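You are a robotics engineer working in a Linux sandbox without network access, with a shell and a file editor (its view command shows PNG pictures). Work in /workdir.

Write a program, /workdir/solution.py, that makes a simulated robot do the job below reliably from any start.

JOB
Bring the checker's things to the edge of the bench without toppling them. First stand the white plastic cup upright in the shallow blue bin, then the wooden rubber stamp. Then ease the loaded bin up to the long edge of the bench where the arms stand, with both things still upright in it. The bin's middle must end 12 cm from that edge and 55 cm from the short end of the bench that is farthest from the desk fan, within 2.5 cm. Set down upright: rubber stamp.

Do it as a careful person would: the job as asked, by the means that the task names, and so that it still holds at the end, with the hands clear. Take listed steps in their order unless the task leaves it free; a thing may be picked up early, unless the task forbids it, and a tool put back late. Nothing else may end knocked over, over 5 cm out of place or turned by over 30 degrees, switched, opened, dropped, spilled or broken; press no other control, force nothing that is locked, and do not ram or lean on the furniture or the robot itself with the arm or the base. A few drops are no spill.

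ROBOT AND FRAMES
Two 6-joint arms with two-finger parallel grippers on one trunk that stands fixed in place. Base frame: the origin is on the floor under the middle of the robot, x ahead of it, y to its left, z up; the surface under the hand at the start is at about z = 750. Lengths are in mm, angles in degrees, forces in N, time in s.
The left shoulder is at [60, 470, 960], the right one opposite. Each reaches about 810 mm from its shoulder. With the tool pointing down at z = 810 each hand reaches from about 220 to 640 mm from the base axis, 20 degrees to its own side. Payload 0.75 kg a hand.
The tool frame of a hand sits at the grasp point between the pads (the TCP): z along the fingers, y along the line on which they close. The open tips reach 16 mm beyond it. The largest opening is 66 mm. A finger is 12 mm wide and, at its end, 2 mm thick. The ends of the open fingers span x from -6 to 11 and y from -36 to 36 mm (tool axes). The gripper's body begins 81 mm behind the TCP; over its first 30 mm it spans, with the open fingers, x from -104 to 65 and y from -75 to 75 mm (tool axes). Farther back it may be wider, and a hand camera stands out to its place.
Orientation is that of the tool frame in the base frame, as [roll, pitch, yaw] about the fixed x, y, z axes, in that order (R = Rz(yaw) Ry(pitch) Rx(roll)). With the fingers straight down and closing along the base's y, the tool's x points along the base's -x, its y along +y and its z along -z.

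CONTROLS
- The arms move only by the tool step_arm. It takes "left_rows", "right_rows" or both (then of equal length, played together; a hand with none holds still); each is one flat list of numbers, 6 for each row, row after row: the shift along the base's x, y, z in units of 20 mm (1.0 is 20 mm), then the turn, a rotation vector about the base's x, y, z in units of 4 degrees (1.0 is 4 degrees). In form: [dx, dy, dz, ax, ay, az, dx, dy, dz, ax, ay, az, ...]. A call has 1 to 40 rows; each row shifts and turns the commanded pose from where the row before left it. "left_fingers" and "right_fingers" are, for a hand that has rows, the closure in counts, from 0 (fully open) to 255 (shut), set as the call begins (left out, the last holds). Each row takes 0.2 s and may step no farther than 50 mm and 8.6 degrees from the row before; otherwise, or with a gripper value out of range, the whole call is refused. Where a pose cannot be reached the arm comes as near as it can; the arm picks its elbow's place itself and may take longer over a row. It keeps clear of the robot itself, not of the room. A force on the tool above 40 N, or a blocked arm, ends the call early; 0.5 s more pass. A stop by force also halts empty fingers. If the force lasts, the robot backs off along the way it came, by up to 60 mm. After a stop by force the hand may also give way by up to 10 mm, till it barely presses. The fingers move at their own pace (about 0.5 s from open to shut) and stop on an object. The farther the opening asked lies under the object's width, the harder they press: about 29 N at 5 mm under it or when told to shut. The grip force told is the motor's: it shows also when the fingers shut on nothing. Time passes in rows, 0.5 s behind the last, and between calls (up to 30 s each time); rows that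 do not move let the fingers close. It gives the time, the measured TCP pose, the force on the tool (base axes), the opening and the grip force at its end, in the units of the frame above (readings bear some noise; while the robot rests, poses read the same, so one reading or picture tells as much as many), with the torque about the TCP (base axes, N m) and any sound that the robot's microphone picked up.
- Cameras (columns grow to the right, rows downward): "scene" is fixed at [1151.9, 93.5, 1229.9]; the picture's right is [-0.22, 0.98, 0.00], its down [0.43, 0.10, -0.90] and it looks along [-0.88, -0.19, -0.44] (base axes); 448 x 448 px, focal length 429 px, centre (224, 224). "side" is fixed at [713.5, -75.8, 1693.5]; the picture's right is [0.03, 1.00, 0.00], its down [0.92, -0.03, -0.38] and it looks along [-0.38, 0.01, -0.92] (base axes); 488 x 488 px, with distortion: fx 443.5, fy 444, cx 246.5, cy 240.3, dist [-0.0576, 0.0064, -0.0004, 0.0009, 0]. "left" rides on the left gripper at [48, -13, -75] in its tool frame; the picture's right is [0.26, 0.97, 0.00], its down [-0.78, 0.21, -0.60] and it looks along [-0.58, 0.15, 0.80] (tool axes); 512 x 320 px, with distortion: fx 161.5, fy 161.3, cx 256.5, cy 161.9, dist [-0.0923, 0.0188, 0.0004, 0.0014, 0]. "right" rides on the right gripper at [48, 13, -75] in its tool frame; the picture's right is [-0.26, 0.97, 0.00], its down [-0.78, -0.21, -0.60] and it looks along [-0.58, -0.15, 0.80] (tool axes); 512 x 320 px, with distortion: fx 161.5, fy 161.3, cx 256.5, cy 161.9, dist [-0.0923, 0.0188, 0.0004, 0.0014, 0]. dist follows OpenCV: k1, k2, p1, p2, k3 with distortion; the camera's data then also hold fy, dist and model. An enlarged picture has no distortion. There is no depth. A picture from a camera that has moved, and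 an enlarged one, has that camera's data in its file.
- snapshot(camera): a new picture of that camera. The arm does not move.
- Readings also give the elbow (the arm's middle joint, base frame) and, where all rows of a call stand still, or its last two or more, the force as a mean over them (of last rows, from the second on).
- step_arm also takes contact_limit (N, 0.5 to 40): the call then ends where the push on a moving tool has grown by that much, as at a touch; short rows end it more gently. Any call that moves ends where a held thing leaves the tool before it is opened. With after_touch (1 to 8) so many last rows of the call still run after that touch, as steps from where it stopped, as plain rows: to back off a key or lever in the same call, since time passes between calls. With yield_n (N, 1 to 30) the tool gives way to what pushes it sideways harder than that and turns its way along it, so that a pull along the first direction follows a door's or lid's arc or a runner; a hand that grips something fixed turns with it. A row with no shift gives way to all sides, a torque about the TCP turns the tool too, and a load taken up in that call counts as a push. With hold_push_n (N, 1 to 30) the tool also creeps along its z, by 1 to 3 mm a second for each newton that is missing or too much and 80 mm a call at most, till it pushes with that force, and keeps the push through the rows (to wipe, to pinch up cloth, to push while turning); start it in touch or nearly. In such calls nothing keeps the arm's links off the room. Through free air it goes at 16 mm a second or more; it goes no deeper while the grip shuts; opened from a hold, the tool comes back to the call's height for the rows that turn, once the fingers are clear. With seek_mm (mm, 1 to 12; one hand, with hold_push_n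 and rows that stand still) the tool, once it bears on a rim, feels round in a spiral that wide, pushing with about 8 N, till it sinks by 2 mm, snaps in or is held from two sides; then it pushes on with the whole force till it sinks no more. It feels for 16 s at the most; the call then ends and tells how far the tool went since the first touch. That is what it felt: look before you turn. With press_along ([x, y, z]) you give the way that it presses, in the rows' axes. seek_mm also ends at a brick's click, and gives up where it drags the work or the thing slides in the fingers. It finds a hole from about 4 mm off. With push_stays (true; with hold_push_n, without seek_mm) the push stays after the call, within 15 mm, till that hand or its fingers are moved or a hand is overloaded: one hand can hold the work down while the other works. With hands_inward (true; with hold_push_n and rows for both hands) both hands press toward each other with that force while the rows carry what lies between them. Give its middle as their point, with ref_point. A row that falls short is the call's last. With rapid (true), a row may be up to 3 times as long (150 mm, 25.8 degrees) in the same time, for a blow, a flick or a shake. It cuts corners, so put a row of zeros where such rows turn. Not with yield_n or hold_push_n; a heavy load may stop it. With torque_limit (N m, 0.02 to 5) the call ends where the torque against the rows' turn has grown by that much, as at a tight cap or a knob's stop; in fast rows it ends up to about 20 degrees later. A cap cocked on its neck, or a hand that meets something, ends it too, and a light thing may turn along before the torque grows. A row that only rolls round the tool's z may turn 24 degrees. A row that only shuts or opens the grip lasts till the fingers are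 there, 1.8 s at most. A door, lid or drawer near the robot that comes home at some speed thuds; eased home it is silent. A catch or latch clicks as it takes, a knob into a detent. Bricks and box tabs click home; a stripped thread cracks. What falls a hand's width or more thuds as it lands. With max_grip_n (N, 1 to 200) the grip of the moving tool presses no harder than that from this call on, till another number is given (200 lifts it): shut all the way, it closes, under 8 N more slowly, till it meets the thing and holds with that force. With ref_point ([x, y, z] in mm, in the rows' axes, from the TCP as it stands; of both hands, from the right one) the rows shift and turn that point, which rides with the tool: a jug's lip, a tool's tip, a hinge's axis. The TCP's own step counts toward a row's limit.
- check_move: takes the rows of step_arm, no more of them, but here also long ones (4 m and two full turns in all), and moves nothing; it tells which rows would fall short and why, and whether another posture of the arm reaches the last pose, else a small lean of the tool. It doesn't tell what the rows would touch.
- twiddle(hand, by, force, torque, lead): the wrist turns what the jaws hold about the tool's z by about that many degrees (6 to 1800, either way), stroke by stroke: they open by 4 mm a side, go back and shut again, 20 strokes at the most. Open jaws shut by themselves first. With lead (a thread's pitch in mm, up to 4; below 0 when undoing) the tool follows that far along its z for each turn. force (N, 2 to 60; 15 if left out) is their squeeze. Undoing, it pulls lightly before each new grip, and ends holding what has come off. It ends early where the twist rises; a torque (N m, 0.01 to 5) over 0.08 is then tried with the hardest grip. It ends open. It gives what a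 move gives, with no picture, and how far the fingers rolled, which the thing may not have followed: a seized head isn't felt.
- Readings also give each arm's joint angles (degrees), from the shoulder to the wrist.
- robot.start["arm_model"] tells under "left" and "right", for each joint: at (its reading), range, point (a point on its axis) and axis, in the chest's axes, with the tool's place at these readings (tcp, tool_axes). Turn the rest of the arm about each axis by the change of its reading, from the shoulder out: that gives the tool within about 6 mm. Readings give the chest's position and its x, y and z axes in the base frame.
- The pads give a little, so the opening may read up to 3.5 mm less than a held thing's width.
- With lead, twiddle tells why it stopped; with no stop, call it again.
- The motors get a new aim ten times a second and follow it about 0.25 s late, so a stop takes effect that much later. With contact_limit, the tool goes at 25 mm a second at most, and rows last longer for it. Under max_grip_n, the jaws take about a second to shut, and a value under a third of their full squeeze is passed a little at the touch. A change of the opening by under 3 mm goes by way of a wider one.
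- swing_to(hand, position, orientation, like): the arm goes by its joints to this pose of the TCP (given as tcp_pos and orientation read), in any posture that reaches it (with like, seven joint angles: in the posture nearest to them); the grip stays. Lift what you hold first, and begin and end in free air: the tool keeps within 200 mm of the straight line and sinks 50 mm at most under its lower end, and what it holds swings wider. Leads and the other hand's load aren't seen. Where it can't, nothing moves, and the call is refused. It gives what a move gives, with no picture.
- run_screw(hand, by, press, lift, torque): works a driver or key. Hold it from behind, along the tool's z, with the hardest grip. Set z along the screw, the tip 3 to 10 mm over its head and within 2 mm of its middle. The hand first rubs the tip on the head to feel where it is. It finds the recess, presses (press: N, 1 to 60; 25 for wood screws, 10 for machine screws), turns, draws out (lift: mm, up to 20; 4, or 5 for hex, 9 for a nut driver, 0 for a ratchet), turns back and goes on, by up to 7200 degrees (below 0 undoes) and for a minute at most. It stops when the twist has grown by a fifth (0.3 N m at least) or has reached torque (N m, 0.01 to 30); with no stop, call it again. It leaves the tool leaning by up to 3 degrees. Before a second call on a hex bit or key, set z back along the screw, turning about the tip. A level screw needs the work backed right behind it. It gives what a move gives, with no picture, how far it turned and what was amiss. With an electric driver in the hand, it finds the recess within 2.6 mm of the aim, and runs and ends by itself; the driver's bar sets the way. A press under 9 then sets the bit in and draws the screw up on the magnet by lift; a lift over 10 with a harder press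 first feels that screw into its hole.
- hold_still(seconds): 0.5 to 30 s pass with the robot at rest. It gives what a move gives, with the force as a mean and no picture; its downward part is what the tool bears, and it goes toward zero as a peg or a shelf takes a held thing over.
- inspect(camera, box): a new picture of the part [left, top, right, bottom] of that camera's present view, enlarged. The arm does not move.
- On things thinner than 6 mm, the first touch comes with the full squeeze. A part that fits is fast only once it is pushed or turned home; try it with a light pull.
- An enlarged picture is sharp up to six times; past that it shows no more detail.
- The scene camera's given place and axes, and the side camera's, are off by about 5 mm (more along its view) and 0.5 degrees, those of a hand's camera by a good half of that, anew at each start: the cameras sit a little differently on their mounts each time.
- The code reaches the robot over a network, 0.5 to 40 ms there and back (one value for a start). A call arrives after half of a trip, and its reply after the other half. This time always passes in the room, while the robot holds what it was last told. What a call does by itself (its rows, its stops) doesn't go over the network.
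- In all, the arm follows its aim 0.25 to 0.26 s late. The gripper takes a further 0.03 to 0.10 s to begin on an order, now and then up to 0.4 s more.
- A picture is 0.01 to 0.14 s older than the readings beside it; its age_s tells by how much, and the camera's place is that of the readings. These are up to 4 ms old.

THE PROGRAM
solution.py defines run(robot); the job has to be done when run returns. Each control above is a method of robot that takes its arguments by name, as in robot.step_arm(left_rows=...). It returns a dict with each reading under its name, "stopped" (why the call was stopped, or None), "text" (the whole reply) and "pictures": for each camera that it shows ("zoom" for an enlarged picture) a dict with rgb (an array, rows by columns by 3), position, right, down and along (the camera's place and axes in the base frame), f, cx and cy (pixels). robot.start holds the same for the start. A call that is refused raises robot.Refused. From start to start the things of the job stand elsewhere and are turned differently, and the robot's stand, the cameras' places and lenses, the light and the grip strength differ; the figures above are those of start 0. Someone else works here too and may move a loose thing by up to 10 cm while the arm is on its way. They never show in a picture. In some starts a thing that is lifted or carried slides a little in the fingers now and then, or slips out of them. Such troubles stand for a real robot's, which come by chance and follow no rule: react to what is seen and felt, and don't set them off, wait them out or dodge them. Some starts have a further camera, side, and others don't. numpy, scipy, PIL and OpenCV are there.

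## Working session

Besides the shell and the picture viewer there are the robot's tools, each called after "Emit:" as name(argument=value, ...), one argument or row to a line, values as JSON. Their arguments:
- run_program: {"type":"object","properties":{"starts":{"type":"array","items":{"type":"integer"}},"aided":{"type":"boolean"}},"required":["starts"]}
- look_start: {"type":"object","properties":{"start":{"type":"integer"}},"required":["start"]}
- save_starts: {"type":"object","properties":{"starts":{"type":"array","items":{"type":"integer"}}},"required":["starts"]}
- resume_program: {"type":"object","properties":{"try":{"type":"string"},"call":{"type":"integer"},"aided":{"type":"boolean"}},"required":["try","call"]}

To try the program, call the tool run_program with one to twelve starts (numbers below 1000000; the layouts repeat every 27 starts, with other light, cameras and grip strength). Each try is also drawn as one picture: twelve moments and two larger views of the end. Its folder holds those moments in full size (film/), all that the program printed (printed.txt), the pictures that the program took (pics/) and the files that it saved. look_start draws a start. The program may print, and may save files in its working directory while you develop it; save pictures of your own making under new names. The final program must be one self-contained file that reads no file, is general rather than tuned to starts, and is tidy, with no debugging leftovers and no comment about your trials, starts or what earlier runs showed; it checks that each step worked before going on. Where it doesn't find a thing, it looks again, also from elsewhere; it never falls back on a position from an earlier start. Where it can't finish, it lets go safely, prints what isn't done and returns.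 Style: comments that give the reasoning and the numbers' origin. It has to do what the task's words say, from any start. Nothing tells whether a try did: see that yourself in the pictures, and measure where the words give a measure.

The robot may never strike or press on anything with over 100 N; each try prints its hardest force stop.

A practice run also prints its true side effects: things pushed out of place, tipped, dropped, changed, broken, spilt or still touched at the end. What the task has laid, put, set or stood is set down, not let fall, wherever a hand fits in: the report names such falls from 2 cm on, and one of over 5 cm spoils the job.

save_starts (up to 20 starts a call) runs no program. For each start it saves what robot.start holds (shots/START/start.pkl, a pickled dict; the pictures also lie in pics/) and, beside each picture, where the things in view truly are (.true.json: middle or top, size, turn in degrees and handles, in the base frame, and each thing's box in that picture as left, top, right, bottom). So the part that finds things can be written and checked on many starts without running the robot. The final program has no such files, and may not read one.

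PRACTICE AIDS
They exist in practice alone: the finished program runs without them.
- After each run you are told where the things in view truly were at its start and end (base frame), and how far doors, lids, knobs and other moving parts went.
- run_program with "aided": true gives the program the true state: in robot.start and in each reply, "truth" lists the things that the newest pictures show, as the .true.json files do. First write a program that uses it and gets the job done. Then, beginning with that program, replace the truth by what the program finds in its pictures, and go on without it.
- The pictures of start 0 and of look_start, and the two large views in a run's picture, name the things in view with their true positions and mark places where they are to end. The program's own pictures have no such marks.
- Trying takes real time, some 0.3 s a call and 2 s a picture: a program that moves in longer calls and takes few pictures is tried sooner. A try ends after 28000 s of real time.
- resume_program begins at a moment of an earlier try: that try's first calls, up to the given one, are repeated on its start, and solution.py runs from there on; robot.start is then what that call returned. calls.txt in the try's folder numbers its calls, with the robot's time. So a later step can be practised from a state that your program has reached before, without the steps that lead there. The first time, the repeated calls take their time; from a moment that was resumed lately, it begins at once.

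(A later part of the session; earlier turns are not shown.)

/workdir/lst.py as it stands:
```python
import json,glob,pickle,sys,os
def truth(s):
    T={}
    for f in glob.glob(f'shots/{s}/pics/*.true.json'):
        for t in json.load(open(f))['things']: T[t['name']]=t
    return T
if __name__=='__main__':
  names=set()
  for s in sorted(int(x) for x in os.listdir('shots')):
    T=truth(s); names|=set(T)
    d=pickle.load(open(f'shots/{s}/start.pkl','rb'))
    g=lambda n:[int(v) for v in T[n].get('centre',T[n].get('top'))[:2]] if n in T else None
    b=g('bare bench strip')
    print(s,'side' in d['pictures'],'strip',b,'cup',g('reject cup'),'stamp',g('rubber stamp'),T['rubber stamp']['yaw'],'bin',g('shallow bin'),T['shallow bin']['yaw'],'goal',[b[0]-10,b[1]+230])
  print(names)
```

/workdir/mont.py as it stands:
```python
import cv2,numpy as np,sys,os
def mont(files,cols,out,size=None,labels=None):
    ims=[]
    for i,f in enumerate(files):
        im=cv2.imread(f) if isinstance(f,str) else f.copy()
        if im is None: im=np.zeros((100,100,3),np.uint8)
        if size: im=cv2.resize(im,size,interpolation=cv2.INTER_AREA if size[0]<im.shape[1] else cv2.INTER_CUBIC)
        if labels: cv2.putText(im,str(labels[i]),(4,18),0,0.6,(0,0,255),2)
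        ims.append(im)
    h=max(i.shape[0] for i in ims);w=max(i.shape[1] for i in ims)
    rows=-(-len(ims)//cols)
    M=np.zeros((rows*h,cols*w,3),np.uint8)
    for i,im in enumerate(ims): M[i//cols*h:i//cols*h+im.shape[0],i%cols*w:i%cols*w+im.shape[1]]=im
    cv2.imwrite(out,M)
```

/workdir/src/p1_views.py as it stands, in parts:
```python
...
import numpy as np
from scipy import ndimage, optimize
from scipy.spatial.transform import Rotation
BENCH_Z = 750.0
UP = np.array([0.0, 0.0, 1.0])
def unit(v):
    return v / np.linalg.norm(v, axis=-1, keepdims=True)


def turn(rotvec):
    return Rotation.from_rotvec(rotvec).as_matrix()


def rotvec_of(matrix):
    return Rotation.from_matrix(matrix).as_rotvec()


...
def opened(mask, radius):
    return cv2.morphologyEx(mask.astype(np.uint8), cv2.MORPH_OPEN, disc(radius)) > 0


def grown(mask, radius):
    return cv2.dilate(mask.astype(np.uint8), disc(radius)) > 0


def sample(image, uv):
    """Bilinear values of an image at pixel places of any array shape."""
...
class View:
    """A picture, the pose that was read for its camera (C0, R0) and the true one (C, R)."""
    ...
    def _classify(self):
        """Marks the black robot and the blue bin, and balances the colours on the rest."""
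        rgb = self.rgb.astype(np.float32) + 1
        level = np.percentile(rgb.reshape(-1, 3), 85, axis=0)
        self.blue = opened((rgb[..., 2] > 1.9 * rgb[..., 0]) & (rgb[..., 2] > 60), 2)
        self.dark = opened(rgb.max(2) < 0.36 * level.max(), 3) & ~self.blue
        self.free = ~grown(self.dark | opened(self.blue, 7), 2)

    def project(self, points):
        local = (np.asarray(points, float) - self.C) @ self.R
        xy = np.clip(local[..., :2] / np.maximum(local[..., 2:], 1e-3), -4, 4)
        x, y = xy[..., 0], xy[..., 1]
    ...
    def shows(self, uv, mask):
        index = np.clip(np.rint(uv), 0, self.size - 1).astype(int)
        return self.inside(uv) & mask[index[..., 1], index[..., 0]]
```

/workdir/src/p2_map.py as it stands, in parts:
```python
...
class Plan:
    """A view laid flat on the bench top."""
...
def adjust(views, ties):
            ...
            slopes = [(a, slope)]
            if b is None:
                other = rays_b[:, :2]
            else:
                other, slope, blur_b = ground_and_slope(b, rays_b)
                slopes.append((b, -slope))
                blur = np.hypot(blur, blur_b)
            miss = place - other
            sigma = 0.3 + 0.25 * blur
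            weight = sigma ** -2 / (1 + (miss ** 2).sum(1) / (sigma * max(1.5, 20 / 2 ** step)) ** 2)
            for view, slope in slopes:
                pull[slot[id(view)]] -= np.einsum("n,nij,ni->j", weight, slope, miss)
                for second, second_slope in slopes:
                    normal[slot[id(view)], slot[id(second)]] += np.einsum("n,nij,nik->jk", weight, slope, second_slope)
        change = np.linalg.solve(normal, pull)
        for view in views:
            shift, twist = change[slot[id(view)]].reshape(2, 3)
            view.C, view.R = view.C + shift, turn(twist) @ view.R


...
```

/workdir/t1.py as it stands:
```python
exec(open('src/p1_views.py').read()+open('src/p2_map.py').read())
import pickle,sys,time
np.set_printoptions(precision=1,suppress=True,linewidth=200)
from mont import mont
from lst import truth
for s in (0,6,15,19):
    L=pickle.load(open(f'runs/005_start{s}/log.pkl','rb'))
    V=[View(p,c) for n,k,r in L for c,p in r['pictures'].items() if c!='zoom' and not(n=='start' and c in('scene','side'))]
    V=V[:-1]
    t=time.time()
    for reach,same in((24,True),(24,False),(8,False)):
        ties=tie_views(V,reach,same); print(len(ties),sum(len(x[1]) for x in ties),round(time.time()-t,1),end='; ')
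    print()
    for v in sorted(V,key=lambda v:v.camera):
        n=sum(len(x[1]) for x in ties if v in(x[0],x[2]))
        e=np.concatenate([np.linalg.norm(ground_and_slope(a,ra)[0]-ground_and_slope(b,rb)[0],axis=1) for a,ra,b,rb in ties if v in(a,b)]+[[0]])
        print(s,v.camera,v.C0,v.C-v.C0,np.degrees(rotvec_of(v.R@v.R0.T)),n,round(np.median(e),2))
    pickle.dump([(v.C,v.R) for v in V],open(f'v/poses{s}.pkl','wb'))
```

```bash
cd /workdir; cat > src/p3_things.py <<'E'


def lathe(profile, count=32):
    """Points on the rings (radius, height) of a turned body."""
    angle = np.linspace(0, 2 * np.pi, count, endpoint=False)
    return np.concatenate([np.c_[r * np.cos(angle), r * np.sin(angle), np.full(count, z)] for r, z in profile])


def slab(levels):
    """Points on the rounded rectangles (length in x, length in y, corner radius, height) of a box."""
    points = []
    for x, y, r, z in levels:
        for a in np.radians(np.arange(0, 360, 18) + 9):
            c, s = np.cos(a), np.sin(a)
            points.append([np.sign(c) * (x / 2 - r) + r * c, np.sign(s) * (y / 2 - r) + r * s, z])
    return np.array(points)


def ramp(x, low, high):
    return np.clip((x - low) / (high - low), 0, 1)


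class Shape:
    """A thing's convex parts (origin: middle of its foot), its colour test and the ways it can rest."""

    def __init__(self, name, parts, colour, rests):
        self.name, self.parts, self.colour, self.rests = name, parts, colour, rests
        self.points = np.concatenate(parts)
        self.middle = (self.points.min(0) + self.points.max(0)) / 2

    def resting(self, lean, yaw, xy, floor):
        R = turn(UP * yaw) @ turn(np.radians(lean))
        p = np.r_[xy - (R @ self.middle)[:2], floor - (self.points @ R.T)[:, 2].min()]
        return Thing(self, R, p)


class Thing:
    """A shape at a pose, with how well the pictures bore it out (0 to 1)."""

    def __init__(self, shape, R, p, quality=0.0):
        self.shape, self.R, self.p, self.quality = shape, R, p, quality

    def placed(self, points):
        return np.asarray(points, float) @ self.R.T + self.p

    def local(self, points):
        return (points - self.p) @ self.R

    def moved(self, R, shift):
        return Thing(self.shape, R @ self.R, R @ self.p + shift, self.quality)

    @property
    def middle(self):
        return self.placed(self.shape.middle)

    @property
    def tilt(self):
        return np.degrees(np.arccos(np.clip(self.R[2, 2], -1, 1)))

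    @property
    def lowest(self):
        return self.placed(self.shape.points)[:, 2].min()


CUP_TOP, CUP_RADIUS, CUP_TAPER = 100.0, 36.3, np.radians(4.3)
CUP = Shape("cup", [lathe([(26, 0), (29, 3), (CUP_RADIUS, CUP_TOP)])],
            lambda red, yellow, light: (ramp(np.abs(red), 0.075, 0.035) * ramp(np.abs(yellow), 0.14, 0.08)
                                        * ramp(light, 0.22, 0.34)),
            [((0, 0, 0), 1), ((85.7, 0, 0), 12), ((180, 0, 0), 1)])
KNOB_HEIGHT, KNOB_RADIUS = 61.0, 15.0
STAMP = Shape("stamp", [slab([(58, 30, 2, 0), (58, 30, 2, 17)]), lathe([(9, 17), (7, 32)], 16),
                        lathe([(7, 32), (10.5, 44), (15, 56), (15, 65), (11.5, 72), (6, 76)], 24)],
              lambda red, yellow, light: ramp(yellow, 0.09, 0.21) * ramp(red, 0.06, 0.14),
              [((0, 0, 0), -6), ((90, 0, 0), 16), ((0, 106, 0), 16)])
BIN_SIZE, BIN_TOP, BIN_LIP, BIN_FLOOR = np.array([212.0, 305.0]), 78.0, 14.0, 4.0
BIN = Shape("bin", [slab([(212, 305, 18, 63), (212, 305, 18, 76), (208, 301, 16, BIN_TOP)]),
                    slab([(182, 275, 14, 0), (192, 285, 14, 63)])],
            lambda red, yellow, light: ramp(red + yellow, -0.5, -1.1) * ramp(light, 0.05, 0.1),
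            [((0, 0, 0), -12)])


def likeness(view, shape):
    """How much each pixel has the shape's colour (0 to 1)."""
    if shape not in view.likeness:
        rgb = cv2.GaussianBlur(view.rgb.astype(np.float32), (0, 0), 0.6)
        log = np.log(rgb + 8)
        red, yellow = log[..., 0] - log[..., 1] - view.white[0], log[..., 1] - log[..., 2] - view.white[1]
        view.likeness[shape] = shape.colour(red, yellow, rgb.max(2) / view.level).astype(np.float32)
    return view.likeness[shape]


def white_of(plans):
    """The colour cast of a camera, from the cloth's white stripes."""
    pixels = np.concatenate([plan.rgb[plan.valid & plan.on_bench] for plan in plans])
    pixels = pixels[(pixels.max(1) < 250) & (pixels.sum(1) > np.percentile(pixels.sum(1), 30))]
    log = np.log(pixels + 8)
    red, yellow = log[:, 0] - log[:, 1], log[:, 1] - log[:, 2]
    white = np.percentile(red, 20)
    return np.array([white, np.median(yellow[np.abs(red - white) < 0.015])])


def over_bin(bin_, points, margin=0.0):
    return (np.abs(bin_.local(points)[..., :2]) < BIN_SIZE / 2 + margin).all(-1)


def behind_wall(bin_, points, view):
    """Whether a wall of the bin stands between the points and the camera."""
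    if bin_ is None:
        return np.zeros(points.shape[:-1], bool)
    rise = np.clip((bin_.p[2] + BIN_TOP - points[..., 2:]) / np.maximum(view.C[2] - points[..., 2:], 1), 0, 1)
    at_rim = points + rise * (view.C - points)
    within = over_bin(bin_, points, -BIN_LIP)
    crosses = over_bin(bin_, at_rim) | over_bin(bin_, (points + at_rim) / 2)
    return (rise[..., 0] > 0) & np.where(within, ~over_bin(bin_, at_rim, -BIN_LIP - 3), crosses)


def outline(thing, view):
    """Points of the thing that lie on its outline in this view, and the outward way from each."""
    parts = [thing.placed(part) for part in thing.shape.parts]
    ahead = unit(unit(np.concatenate(parts) - view.C).mean(0))
    across = unit(np.cross(ahead, [0.6, 0.8, 0.01]))
    axes = np.array([across, np.cross(ahead, across), ahead]).T

    def flat(points):
        local = (points - view.C) @ axes
        return local[:, :2] / np.maximum(local[:, 2:], 1e-3)

    hulls = [part[cv2.convexHull(flat(part).astype(np.float32), returnPoints=False).ravel()] for part in parts]
    walls = [unit(np.cross(np.roll(hull, -1, 0) - view.C, hull - view.C)) for hull in hulls]
    spacing = max(np.ptp(thing.shape.points, axis=0).max() / 30, 2 * np.linalg.norm(thing.middle - view.C) / view.f[0])
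    points, outward = [], []
    for hull, wall in zip(hulls, walls):
        edge = np.roll(hull, -1, 0) - hull
        lengths = np.linalg.norm(np.cross(edge, unit(hull - view.C)), axis=1)
        ends = np.cumsum(lengths)
        along = np.arange(spacing / 2, ends[-1], spacing)
        k = np.searchsorted(ends, along)
        spots = hull[k] + edge[k] * (1 - (ends[k] - along) / lengths[k])[:, None]
        free = np.ones(len(k), bool)
        for other in walls:
            if other is not wall:
                free &= ((spots - view.C) @ other.T).max(1) > 0.5
        points.append(spots[free])
        outward.append(wall[k][free])
    return np.concatenate(points), np.concatenate(outward)


def edge_profiles(thing, view, reach, bin_):
    """Samples the colour across the outline. Gives the points, their outward ways, the offsets (mm),
    the likeness just inside and just outside each offset, and whether all of that was in sight."""
    points, outward = outline(thing, view)
    pixel = np.linalg.norm(thing.middle - view.C) / view.f[0]
    step = max(0.4 * pixel, reach / 20)
    width = int(max(2.5, 2 * pixel) / step) + 1
    count = int(reach / step) + 1
    offsets = step * (np.arange(-count - width, count + width) + 0.5)
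    spots = points[:, None] + offsets[:, None] * outward[:, None]
    uv = view.project(spots)
    hidden = ~view.shows(uv, view.clear) | behind_wall(bin_, points, view)[:, None]
    values, hidden = (np.cumsum(np.pad(x, ((0, 0), (1, 0))), 1) for x in (sample(likeness(view, thing.shape), uv), hidden))
    values = (values[:, width:] - values[:, :-width]) / width
    seen = hidden[:, 2 * width:] == hidden[:, :-2 * width]
    return points, outward, step * np.arange(-count, count + 1), values[:, :-width], values[:, width:], seen


def fit(thing, views, bin_=None, reaches=(12, 8, 5, 3), loose=False):
    """Moves the thing until its outline lies on the pictures' edges: over its floor, or if loose in all six ways."""
    first = thing
    trust = np.repeat([20.0, 0.4], 3) ** -2.0
    if not loose:
        trust[[2, 3, 4]] = 1e9
    for reach in reaches:
        slopes, misses, weights = [], [], []
        for view in views:
            points, outward, offsets, inner, outer, seen = edge_profiles(thing, view, reach, bin_)
            contrast = (inner - outer) * seen
            best = (contrast * (1 - 0.4 * (offsets / reach) ** 2)).argmax(1)
            rows = np.arange(len(best))
            strength = contrast[rows, best] * seen[rows, np.maximum(best - 1, 0)] * seen[rows, (best + 1) % len(offsets)]
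            pixel = np.linalg.norm(points - view.C, axis=1) / view.f[0]
            slopes.append(np.c_[outward, np.cross(points - thing.middle, outward)])
            misses.append(offsets[best])
            weights.append(ramp(strength, 0.25, 0.7) / (1 + pixel ** 2))
        slopes, misses, weights = map(np.concatenate, (slopes, misses, weights))
        so_far = np.r_[thing.middle - first.middle, rotvec_of(thing.R @ first.R.T)]
        change = np.zeros(6)
        for scale in (1.0, 0.5, 0.3):
            robust = weights / (1 + ((misses - slopes @ change) / (scale * reach)) ** 2) ** 2
            change = np.linalg.solve((slopes.T * robust) @ slopes + np.diag(trust),
                                     slopes.T @ (robust * misses) - trust * so_far)
        R = turn(change[3:])
        thing = thing.moved(R, thing.middle + change[:3] - R @ thing.middle)
    thing.quality = quality(thing, views, bin_)
    return thing


def quality(thing, views, bin_):
    """The share of the outline that has the thing's colour inside it and another outside."""
    total = weight = 0.0
    for view in views:
        _, _, offsets, inner, outer, seen = edge_profiles(thing, view, 1.5, bin_)
        seen = seen.all(1)
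        if len(seen):
            total += (inner - outer).max(1)[seen].sum() / len(seen)
            weight += seen.mean()
    return total / max(weight, 0.4)


def floor_under(bin_, xy):
    return BENCH_Z + (BIN_FLOOR if bin_ is not None and over_bin(bin_, np.r_[xy, BENCH_Z], -BIN_LIP) else 0)


def search(shape, views, low, high, bin_=None, tries=3):
    """The best fit of the shape, standing or lying, anywhere between the corners low and high."""
    cell = np.ptp(shape.points, axis=0).max() / 20
    pad = 14
    xs, ys = (np.arange(a - pad * cell, b + pad * cell, cell) for a, b in zip(low, high))
    heights = np.arange(8, 100, 16)
    grid = np.stack(np.meshgrid(xs, ys, BENCH_Z + heights, indexing="ij"), -1)
    votes, voters = np.zeros(grid.shape[:3], np.float32), np.zeros(grid.shape[:3], np.float32)
    for view in views:
        uv = view.project(grid)
        seen = view.shows(uv, view.clear) & ~behind_wall(bin_, grid, view)
        votes += seen * sample(likeness(view, shape), uv)
        voters += seen
    votes = (votes + 0.05) / (voters + 0.2)
    found = []
    for lean, yaws in shape.rests:
        yaws = np.linspace(0, np.pi if yaws < 0 else 2 * np.pi, abs(yaws), endpoint=False)
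        scores = np.array([match_volume(votes, shape.resting(lean, yaw, np.zeros(2), 0), cell, heights) for yaw in yaws])
        scores = scores[:, pad:-pad, pad:-pad]
        for _ in range(tries):
            k, i, j = np.unravel_index(scores.argmax(), scores.shape)
            if scores[k, i, j] < 0.2:
                break
            xy = np.array([xs[pad + i], ys[pad + j]])
            guess = shape.resting(lean, yaws[k], xy, floor_under(bin_, xy))
            found.append(fit(guess, views, bin_, reaches=(4 * cell, 3 * cell, 2 * cell, 5, 3)))
            scores[:, max(i - 6, 0):i + 7, max(j - 6, 0):j + 7] = 0
    return sorted(found, key=lambda thing: -thing.quality)


def match_volume(votes, thing, cell, heights):
    """For each place, the mean vote inside the thing less half the mean vote round it."""
    span = np.arange(-14, 15) * cell
    grid = np.stack(np.meshgrid(span, span, heights, indexing="ij"), -1)
    depth = np.full(grid.shape[:3], np.inf)
    for part in thing.shape.parts:
        faces = spatial.ConvexHull(part).equations
        depth = np.minimum(depth, (thing.local(grid) @ faces[:, :3].T + faces[:, 3]).max(-1))
    inside, around = depth < 0, (depth > cell) & (depth < 4 * cell)
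    kernel = (inside / inside.sum() - 0.5 * around / around.sum()).astype(np.float32)
    return sum(cv2.filter2D(votes[..., k], -1, kernel[..., k]) for k in range(len(heights)))
E
python3 - <<'E'
import re
s=open('/workdir/src/p1_views.py').read()
s=s.replace("from scipy import ndimage, optimize","from scipy import optimize, spatial")
s=s.replace("""        level = np.percentile(rgb.reshape(-1, 3), 85, axis=0)
""","""        self.level = np.percentile(rgb.max(2), 85)
""").replace("0.36 * level.max()","0.36 * self.level").replace("""        self.free = ~grown(self.dark | opened(self.blue, 7), 2)
""","""        self.free = ~grown(self.dark | opened(self.blue, 7), 2)
        self.clear = ~grown(self.dark, 1)
        self.white = np.zeros(2)
        self.likeness = {}
""")
open('/workdir/src/p1_views.py','w').write(s)
E
cat > dev.py <<'E'
import glob,pickle,sys,time
exec(''.join(open(f).read() for f in sorted(glob.glob('/workdir/src/p[1-5]*.py'))))
from mont import mont
from lst import truth
np.set_printoptions(precision=1,suppress=True,linewidth=200)
def draw(v,things,k=2,crop=None):
    im=cv2.resize(v.rgb[...,::-1],None,fx=k,fy=k,interpolation=cv2.INTER_CUBIC)
    for t in things:
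        for u in v.project(outline(t,v)[0]): cv2.circle(im,tuple(np.rint((u+.5)*k-.5).astype(int).tolist()),1,(0,0,255),-1)
    if crop:
        u=np.rint(np.clip(v.project(things[0].middle)*k,crop,v.size*k-crop)).astype(int); im=im[u[1]-crop:u[1]+crop,u[0]-crop:u[0]+crop]
    return im
def yaw_of(t): return np.degrees(np.arctan2(t.R[1,0],t.R[0,0]))
E
cat > t7.py <<'E'
from dev import *
ims=[]
for s in (0,6,15,19):
    L=pickle.load(open(f'runs/005_start{s}/log.pkl','rb'))
    V=[View(p,c) for n,k,r in L for c,p in r['pictures'].items() if c!='zoom' and not(n=='start' and c in('scene','side'))][:-1]
    for v,(C,R) in zip(V,pickle.load(open(f'v/poses{s}.pkl','rb'))): v.C,v.R=C,R
    T=truth(s)
    for cam in('left','right','scene','side'):
        P=[Plan(v) for v in V if v.camera==cam]; X=Plan.POINTS
        for p in P: p.on_bench=(X[...,0]>300)&(X[...,0]<600)&(abs(X[...,1])<500)
        w=white_of(P)
        for v in V:
            if v.camera==cam: v.white=w
    S=V[:12]
    t=time.time();b=search(BIN,S,(300,-400),(750,400))[0]
    print(s,'bin',b.p,b.p[:2]-T['shallow bin']['centre'][:2],round(yaw_of(b),1),round(b.quality,2),round(time.time()-t,1))
    for sh,n in((CUP,'reject cup'),(STAMP,'rubber stamp')):
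        for name,W in(('survey',S),('h1',[V[14 if sh is STAMP else 15]]),('h2',[V[16 if sh is STAMP else 17]])):
            t=time.time();F=search(sh,W,(200,-600),(750,600),b)
            print('   ',sh.name,name,[(np.round(f.middle[:2]-T[n]['centre'][:2],1).tolist(),round(f.tilt),round(float(f.quality),2)) for f in F[:3]],round(time.time()-t,1))
        ims.append(draw(W[0],F[:1],3,170))
    ims+=[draw(V[-1],[b],1),draw(V[10],[b],1)[120:440]]
mont(ims,4,'v/a.png')
E
python3 t7.py
```

```text
0 bin [558.1 -18.3 750. ] [ 3.1 -5.3] 0.2 0.55 0.4
    cup survey [([2.0, -0.1], 0, 0.54), ([5.0, -9.3], 180, 0.45), ([73.6, 869.0], 86, 0.37)] 1.4
    cup h1 [([2.1, 0.3], 0, 0.73), ([273.7, 48.4], 86, 0.4), ([11.0, 3.9], 180, 0.38)] 0.4
    cup h2 [([1.8, 0.1], 0, 0.65), ([5.2, -9.2], 180, 0.41), ([293.0, 41.1], 86, 0.35)] 0.4
    stamp survey [([0.8, -3.5], 0, 0.67), ([15.4, 18.4], 90, 0.38), ([12.8, -15.5], 106, 0.35)] 2.7
    stamp h1 [([0.4, -5.2], 0, 0.73), ([12.6, -16.2], 106, 0.39), ([-11.0, 3.2], 106, 0.34)] 1.0
    stamp h2 [([0.5, -5.1], 0, 0.74), ([-10.0, 4.0], 106, 0.34), ([16.0, -27.2], 106, 0.33)] 1.1
6 bin [536.6   5.4 750. ] [ 2.6 -2.6] -0.1 0.68 0.4
    cup survey [([1.8, 0.5], 0, 0.55), ([255.2, 751.5], 86, 0.37), ([0.3, -9.1], 180, 0.35)] 1.4
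    cup h1 [([0.3, 1.2], 0, 0.66), ([4.3, -8.5], 180, 0.38), ([26.8, -9.0], 86, 0.3)] 0.3
    cup h2 [([19.3, 52.3], 0, 0.65), ([19.4, 52.3], 0, 0.64), ([17.7, 61.4], 180, 0.36)] 0.3
    stamp survey [([0.4, -2.1], 0, 0.72), ([-17.3, 15.5], 90, 0.38), ([-7.7, -18.3], 106, 0.36)] 2.6
    stamp h1 [([1.5, -2.7], 0, 0.73), ([13.2, 8.4], 106, 0.39), ([-10.3, -10.4], 106, 0.32)] 1.0
    stamp h2 [([1.8, -2.0], 0, 0.8), ([13.9, 8.0], 106, 0.38), ([22.8, 16.4], 106, 0.36)] 1.0
15 bin [553.5 -51.3 750. ] [0.5 7.7] -0.3 0.51 0.4
    cup survey [([-1.4, 10.1], 0, 0.49), ([177.4, 659.6], 0, 0.29), ([173.0, 659.9], 180, 0.23)] 1.4
    cup h1 [([-1.9, 9.3], 0, 0.47), ([-1.7, 9.5], 0, 0.46), ([-3.8, 9.1], 86, 0.43)] 0.3
    cup h2 [([-2.1, 9.4], 0, 0.57), ([387.2, 106.8], 86, 0.39), ([36.7, 5.3], 86, 0.37)] 0.3
    stamp survey [([0.2, 4.9], 0, 0.77), ([0.3, 4.7], 0, 0.76), ([10.3, -7.6], 106, 0.42)] 2.6
    stamp h1 [([1.1, 5.2], 0, 0.76), ([-10.3, 16.9], 106, 0.37), ([4.6, -12.2], 106, 0.37)] 1.0
    stamp h2 [([2.0, 5.6], 0, 0.74), ([23.5, 16.7], 90, 0.35), ([-9.4, 16.2], 106, 0.33)] 1.0
19 bin [ 551.9 -154.1  750. ] [1.9 0.9] -0.1 0.67 0.4
    cup survey [([2.9, 0.0], 0, 0.44), ([245.6, 743.1], 86, 0.32), ([-2.4, -10.3], 180, 0.23)] 1.4
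    cup h1 [([2.6, -4.6], 0, 0.42), ([1.6, 14.5], 0, 0.37), ([6.6, -12.6], 180, 0.3)] 0.3
    cup h2 [([2.7, -0.3], 0, 0.47), ([2.5, -0.4], 0, 0.46), ([4.1, 3.0], 86, 0.35)] 0.4
    stamp survey [([1.4, -3.2], 0, 0.72), ([-9.8, -14.9], 106, 0.39), ([13.2, 11.0], 106, 0.38)] 2.7
    stamp h1 [([1.5, -3.2], 0, 0.73), ([-8.4, -13.1], 106, 0.38), ([14.2, 8.4], 106, 0.36)] 1.0
    stamp h2 [([2.4, -2.7], 0, 0.75), ([15.2, 7.3], 106, 0.39), ([23.6, 16.2], 106, 0.36)] 1.1
```

View /workdir/v/a.png

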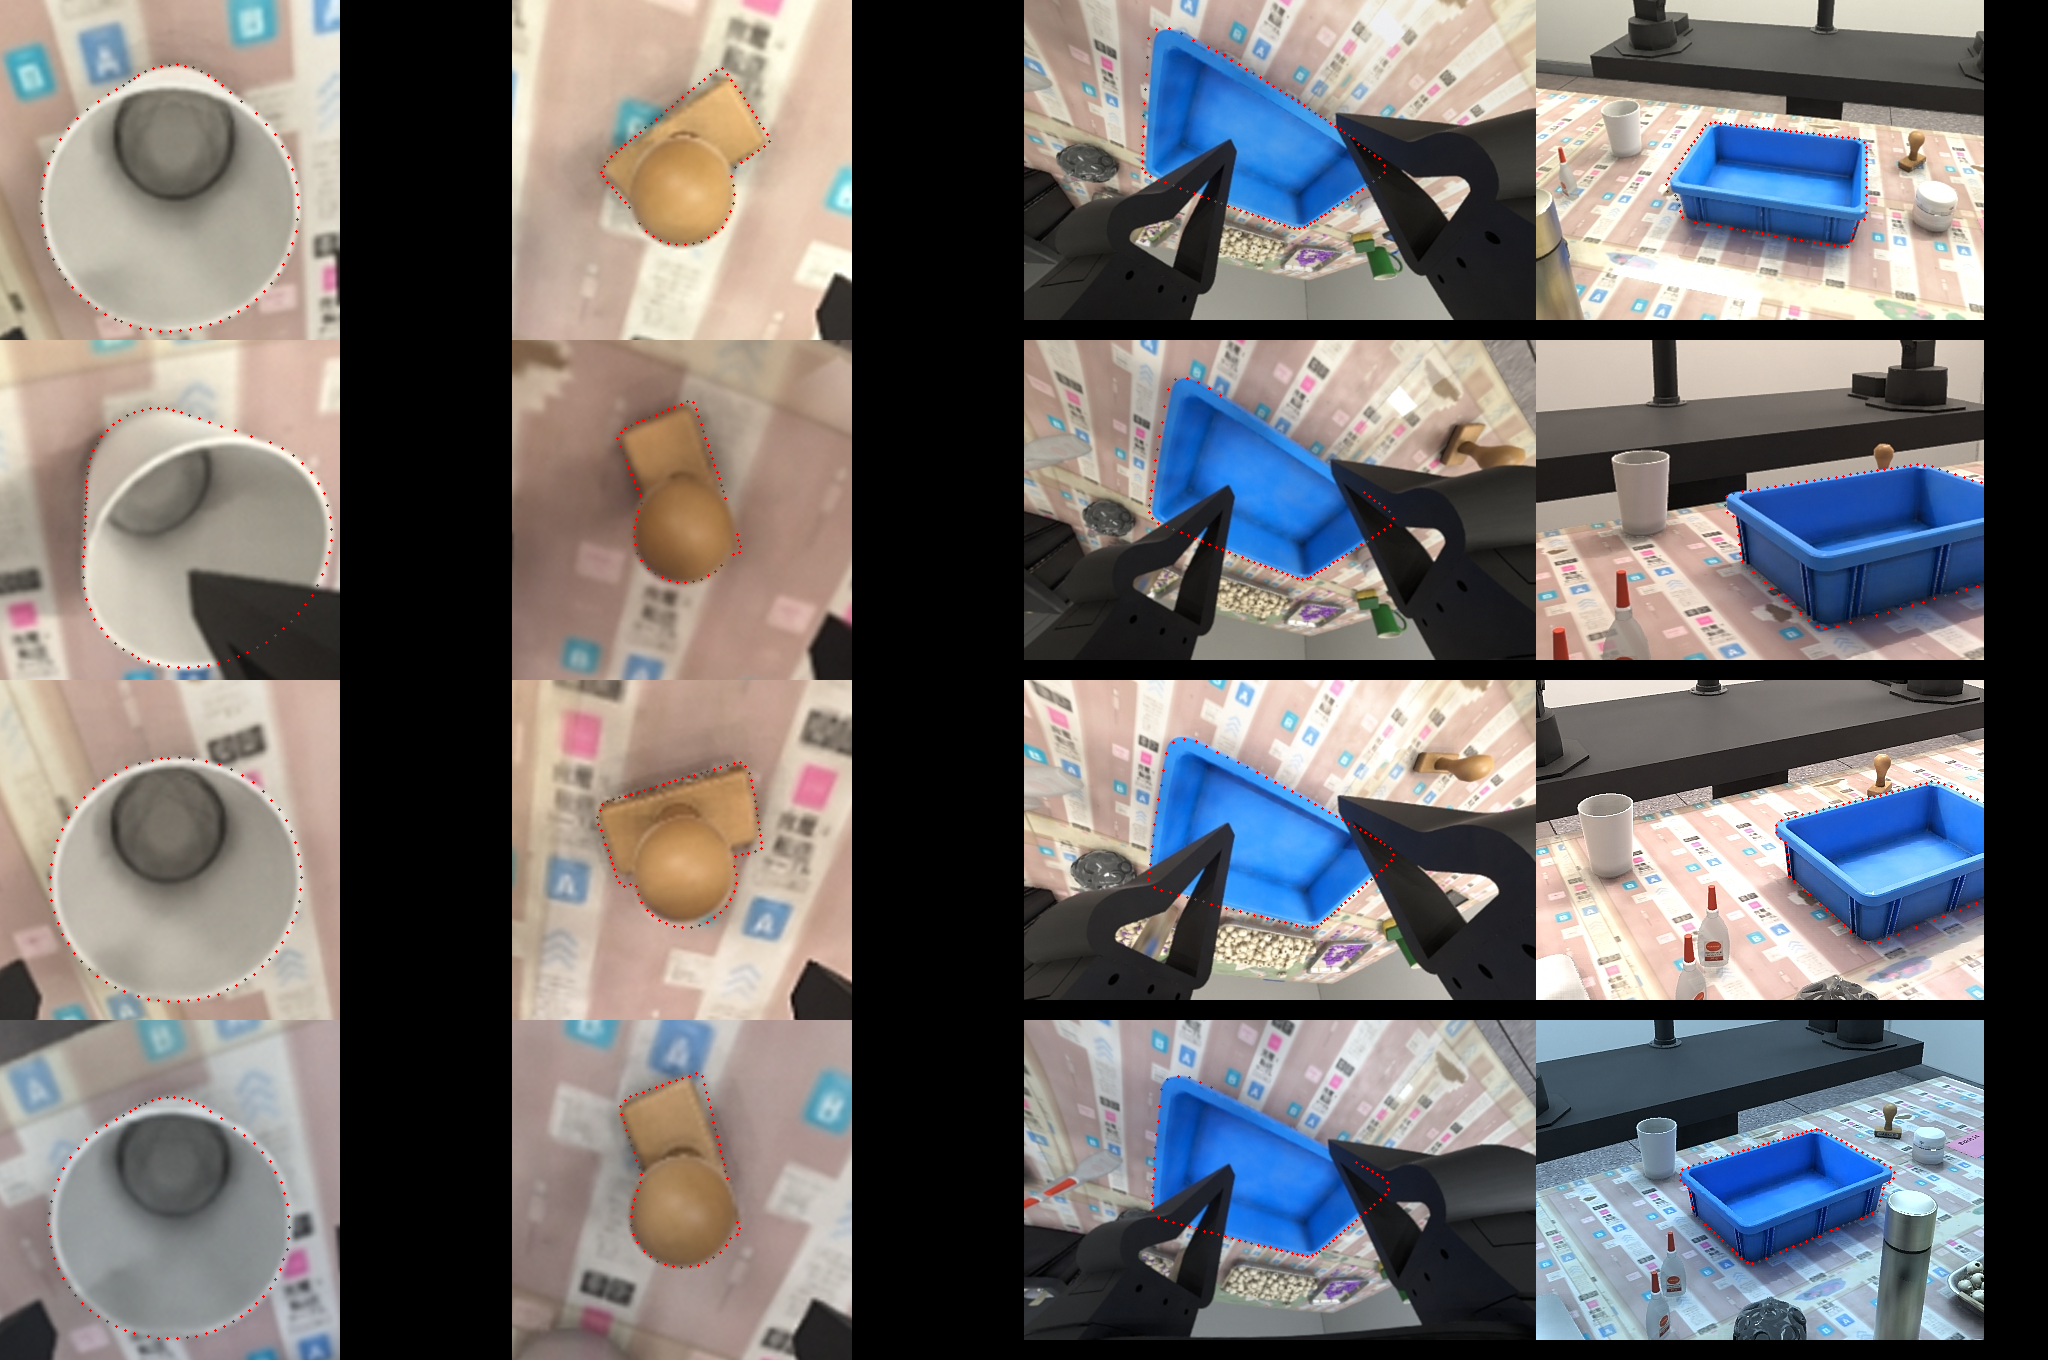

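```bash
cd /workdir; python3 - <<'E'
s=open('/workdir/src/p2_map.py').read()
s=s.replace("""            sigma = 0.3 + 0.25 * blur
""","""            for view, slope in slopes:
                # A miss counts relative to the cameras' height, or shrinking the whole scene would pay.
                slope[:, :, 2] -= miss / ((view.C[2] - BENCH_Z) * len(slopes))
            sigma = 0.3 + 0.25 * blur
""")
open('/workdir/src/p2_map.py','w').write(s)
s=open('/workdir/src/p3_things.py').read()
a=s.index("def edge_profiles");b=s.index("def fit(")
s=s[:a]+'''def edge_profiles(thing, view, reach, bin_):
    """Samples the picture across the outline. Gives the points, their outward ways, the offsets (mm),
    how much the thing seems to end at each offset, and whether that could be seen."""
    points, outward = outline(thing, view)
    pixel = np.linalg.norm(thing.middle - view.C) / view.f[0]
    step = max(0.4 * pixel, reach / 20)
    width = int(max(2.5, 2 * pixel) / step) + 1
    count = int(reach / step) + 1
    offsets = step * (np.arange(-count - width, count + width) + 0.5)
    uv = view.project(points[:, None] + offsets[:, None] * outward[:, None])

    def either_side(values):
        total = np.cumsum(np.pad(values, ((0, 0), (1, 0))), 1)
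        means = (total[:, width:] - total[:, :-width]) / width
        return means[:, :-width], means[:, width:]

    seen = sum(either_side(~view.shows(uv, view.clear) | behind_wall(bin_, points, view)[:, None])) == 0
    inner, outer = either_side(sample(likeness(view, thing.shape), uv))
    contrast = inner - outer
    if thing.shape is CUP and reach < 4:
        # Before a white stripe of the cloth the cup's edge shows in brightness alone.
        inner_light, outer_light = either_side(np.log(sample(view.rgb, uv)[..., 1] + 8.0))
        contrast += 0.8 * np.minimum(inner, outer) * ramp(np.abs(inner_light - outer_light), 0.03, 0.12)
    return points, outward, step * np.arange(-count, count + 1), contrast * seen, seen


'''+s[b:]
s=s.replace("""offsets, inner, outer, seen = edge_profiles(thing, view, reach, bin_)
            contrast = (inner - outer) * seen
""","""offsets, contrast, seen = edge_profiles(thing, view, reach, bin_)
""").replace("_, _, offsets, inner, outer, seen =","_, _, _, contrast, seen =").replace("(inner - outer).max(1)[seen]","contrast.max(1)[seen]")
open('/workdir/src/p3_things.py','w').write(s)
E
python3 t1.py | grep -E 'side|scene'; python3 t7.py
```

```text
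0 scene [1151.9   93.5 1229.9] [6.  2.3 5. ] [ 0.1 -0.   0.5] 808 0.39
0 side [ 713.5  -75.8 1693.5] [ 5.5 -3.6  4.9] [0.2 0.  0.3] 1172 0.26
6 scene [1051.6 -409.2 1038.6] [ 3.3 -3.5  4.8] [-0.4 -0.1  0.2] 428 0.26
6 side [ 175.7  -38.  1719.4] [ 0.2 -1.3  3.3] [-0.2 -0.  -0. ] 1350 0.17
15 scene [1073.4 -582.8 1203.2] [ 3.3 -0.2  0.7] [ 0.1 -0.3 -0.5] 642 0.31
15 side [ 154.3   33.3 1761.8] [-0.9  8.7  7.1] [ 0.1 -0.  -0.1] 1133 0.26
19 scene [1272.2 -716.7 1321.6] [4.3 2.  0.5] [0.4 0.2 0.2] 941 0.29
19 side [ 444.9  290.6 1710.6] [2.2 0.6 2.5] [0.1 0.4 0.2] 1322 0.19
0 bin [558.3 -15.8 750. ] [ 3.3 -2.8] 0.2 0.67 0.4
    cup survey [([2.4, -3.4], 0, 0.84), ([5.5, -12.4], 180, 0.62), ([-238.2, 561.9], 0, 0.49)] 1.5
    cup h1 [([2.8, -3.0], 0, 0.9), ([12.1, 0.3], 180, 0.72), ([7.3, -12.1], 180, 0.72)] 0.4
    cup h2 [([2.8, -3.5], 0, 0.89), ([6.0, -12.7], 180, 0.63), ([13.5, -2.6], 180, 0.6)] 0.4
    stamp survey [([1.0, -1.1], 0, 0.7), ([15.0, 20.8], 90, 0.39), ([12.3, -13.1], 106, 0.36)] 2.6
    stamp h1 [([0.1, -2.7], 0, 0.75), ([11.9, -13.6], 106, 0.37), ([-11.2, 5.3], 106, 0.35)] 1.0
    stamp h2 [([0.7, -2.1], 0, 0.81), ([-10.0, 6.2], 106, 0.34), ([15.3, -25.3], 106, 0.32)] 1.0
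6 bin [536.6   7.  750. ] [ 2.6 -1. ] -0.1 0.75 0.4
    cup survey [([1.4, -1.2], 0, 0.86), ([0.0, -10.9], 180, 0.68), ([257.4, 782.2], 86, 0.56)] 1.5
    cup h1 [([0.3, -0.8], 0, 0.91), ([3.4, -10.8], 180, 0.73), ([9.2, -7.7], 180, 0.67)] 0.4
    cup h2 [([19.9, 51.1], 0, 0.87), ([19.7, 51.2], 0, 0.87), ([29.0, 78.0], 86, 0.62)] 0.4
    stamp survey [([0.1, -0.1], 0, 0.73), ([-11.5, -11.4], 106, 0.41), ([-17.4, 17.3], 90, 0.37)] 2.8
    stamp h1 [([0.8, -1.0], 0, 0.74), ([12.9, 10.2], 106, 0.41), ([-10.2, -8.7], 106, 0.33)] 1.1
    stamp h2 [([1.4, -0.1], 0, 0.81), ([13.4, 9.5], 106, 0.39), ([399.5, 283.3], 0, 0.34)] 1.1
15 bin [554.2 -53.5 750. ] [1.2 5.5] -0.3 0.61 0.4
    cup survey [([-1.7, 7.4], 0, 0.62), ([374.0, 102.2], 86, 0.39), ([-69.8, 222.3], 180, 0.35)] 1.5
    cup h1 [([-2.1, 7.3], 0, 0.84), ([-2.3, 6.6], 0, 0.84), ([-1.7, 22.2], 180, 0.69)] 0.4
    cup h2 [([-2.4, 6.5], 0, 0.87), ([3.9, -2.9], 180, 0.7), ([9.6, 16.4], 180, 0.66)] 0.4
    stamp survey [([-0.1, 6.4], 0, 0.78), ([-0.1, 6.3], 0, 0.78), ([-0.3, 6.8], 0, 0.76)] 2.8
    stamp h1 [([0.7, 6.7], 0, 0.81), ([3.5, -10.5], 106, 0.38), ([-8.4, 18.5], 106, 0.37)] 1.1
    stamp h2 [([1.7, 7.2], 0, 0.75), ([-0.4, 6.2], 0, 0.42), ([22.9, 18.2], 90, 0.36)] 1.1
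19 bin [ 552.8 -156.5  750. ] [ 2.8 -1.5] -0.1 0.73 0.4
    cup survey [([2.5, -2.3], 0, 0.82), ([-3.2, -13.1], 180, 0.57), ([247.2, 748.4], 86, 0.55)] 1.5
    cup h1 [([2.0, -6.7], 0, 0.77), ([5.4, -15.3], 180, 0.69), ([1.6, 13.2], 0, 0.64)] 0.4
    cup h2 [([2.5, -2.4], 0, 0.86), ([2.2, -2.3], 0, 0.86), ([8.0, -11.5], 180, 0.66)] 0.4
    stamp survey [([2.3, -0.9], 0, 0.73), ([-9.6, -12.3], 106, 0.39), ([13.7, 12.7], 106, 0.37)] 2.7
    stamp h1 [([2.3, -0.9], 0, 0.75), ([-7.6, -10.9], 106, 0.36), ([14.5, 10.5], 106, 0.33)] 1.0
    stamp h2 [([2.8, -0.5], 0, 0.76), ([15.5, 9.2], 106, 0.39), ([19.5, 22.9], 106, 0.32)] 1.1
```

```bash
cd /workdir && ls -la && ls src runs && cat solution.py
```

```text
total 80
drwxr-xr-x  8 agent agent 4096 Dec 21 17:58 .
drwxr-xr-x 22 root  root  4096 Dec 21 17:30 ..
-rw-r--r--  1 agent agent  704 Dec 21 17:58 dev.py
-rw-r--r--  1 agent agent 1311 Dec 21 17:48 geo.py
-rw-r--r--  1 agent agent  690 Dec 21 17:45 lst.py
-rw-r--r--  1 agent agent  710 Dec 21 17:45 mont.py
drwxr-xr-x  2 agent agent 4096 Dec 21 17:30 pics
drwxr-xr-x  8 agent agent 4096 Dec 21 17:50 runs
drwxr-xr-x 42 agent agent 4096 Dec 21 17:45 shots
-rw-r--r--  1 agent agent 2762 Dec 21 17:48 solution.py
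drwxr-xr-x  2 agent agent 4096 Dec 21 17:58 src
drwxr-xr-x  3 agent agent 4096 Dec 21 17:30 start0
-rw-r--r--  1 agent agent 1028 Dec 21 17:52 t1.py
-rw-r--r--  1 agent agent  923 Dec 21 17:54 t2.py
-rw-r--r--  1 agent agent 1518 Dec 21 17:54 t3.py
-rw-r--r--  1 agent agent 1093 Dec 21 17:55 t4.py
-rw-r--r--  1 agent agent 1486 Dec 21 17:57 t5.py
-rw-r--r--  1 agent agent  875 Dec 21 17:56 t6.py
-rw-r--r--  1 agent agent 1329 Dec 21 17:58 t7.py
drwxr-xr-x  2 agent agent 4096 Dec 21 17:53 v
runs:
002_start1
004_start0
005_start0
005_start15
005_start19
005_start6

src:
p1_views.py
p2_map.py
p3_things.py
import numpy as np, pickle, time, os
from scipy.spatial.transform import Rotation as Rot
def ori(yaw=0,tilt=0,az=None):
    R=Rot.from_euler('z',yaw,degrees=True)*Rot.from_euler('xyz',[180,0,180],degrees=True)
    az=yaw if az is None else az
    a=np.radians(az)
    return Rot.from_rotvec(np.radians(tilt)*np.array([np.sin(a),-np.cos(a),0]))*R
def run(robot):
    log=[('start',{},robot.start)]
    S=dict(robot.start)
    def call(name,**k):
        r=getattr(robot,name)(**k); S.update({a:b for a,b in r.items() if a!='pictures'}); log.append((name,k,dict(S,pictures=r['pictures'])))
        return r
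    def go(**T):
        D={}
        for h,(p,R) in T.items():
            D[h]=(np.array(p)-S[h+'_tcp_pos'],(R*Rot.from_euler('xyz',S[h+'_orientation'],degrees=True).inv()).as_rotvec(degrees=True))
        n=int(max(max(np.linalg.norm(d)/35,np.linalg.norm(a)/7) for d,a in D.values()))+1
        r=call('step_arm',**{h+'_rows':list(np.r_[d/20/n,a/4/n])*n+[0]*12 for h,(d,a) in D.items()})
        for h,(p,R) in T.items(): print(h,np.round(p),np.round(np.array(S[h+'_tcp_pos'])-p,1),np.round((R*Rot.from_euler('xyz',S[h+'_orientation'],degrees=True).inv()).as_rotvec(degrees=True),1),S[h+'_joint angles'],r['stopped'])
    def snap(*cs):
        for c in cs: call('snapshot',camera=c)
    T={t['name']:t for t in robot.start['truth']} if isinstance(robot.start['truth'],list) else robot.start['truth']
    print(list(T))
    for l,r,yl,t in [((330,200,1080),(330,-200,1080),0,0),((480,200,1080),(480,-200,1080),0,0),((480,450,1080),(480,-450,1080),0,0),((300,560,1080),(300,-560,1080),0,0),((400,450,1080),(400,-450,1080),80,30)]:
        go(left=(l,ori(yl,t)),right=(r,ori(-yl,t))); snap('left','right')
        if l[1]==560: snap('scene','side')
    cup=np.array(T['reject cup']['centre']);st=np.array(T['rubber stamp']['centre']);b=np.array(T['shallow bin']['centre'])
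    for dz,y in [(200,0),(110,0),(110,-40)]:
        go(left=(st+[0,0,dz-20],ori(y)),right=(cup+[0,0,dz],ori(-y))); snap('left','right')
        for c in('left','right'): call('inspect',camera=c,box=[160,30,352,150])
    for c in ('scene','side'):
      p=robot.start['pictures'][c]
      for X,w in((cup,70),(st,55),(b,200),(b+[100,140,20],60)):
        d=X-p['position'];z=d@p['along'];u=p['cx']+p['f']*(d@p['right'])/z;v=p['cy']+p['f']*(d@p['down'])/z;k=w*p['f']/z
        try: call('inspect',camera=c,box=[int(max(0,u-k)),int(max(0,v-k)),int(min(448,u+k)),int(min(448,v+k))])
        except robot.Refused as e: print(e)
    go(left=((330,400,1050),ori()),right=((400,-200,1050),ori()))
    for y in (0,45):
        go(right=(b+[-100,-40,130],ori(y))); snap('right')
    call('step_arm',right_rows=[0]*6,right_fingers=255); snap('right')
    pickle.dump(log,open('log.pkl','wb'))
```

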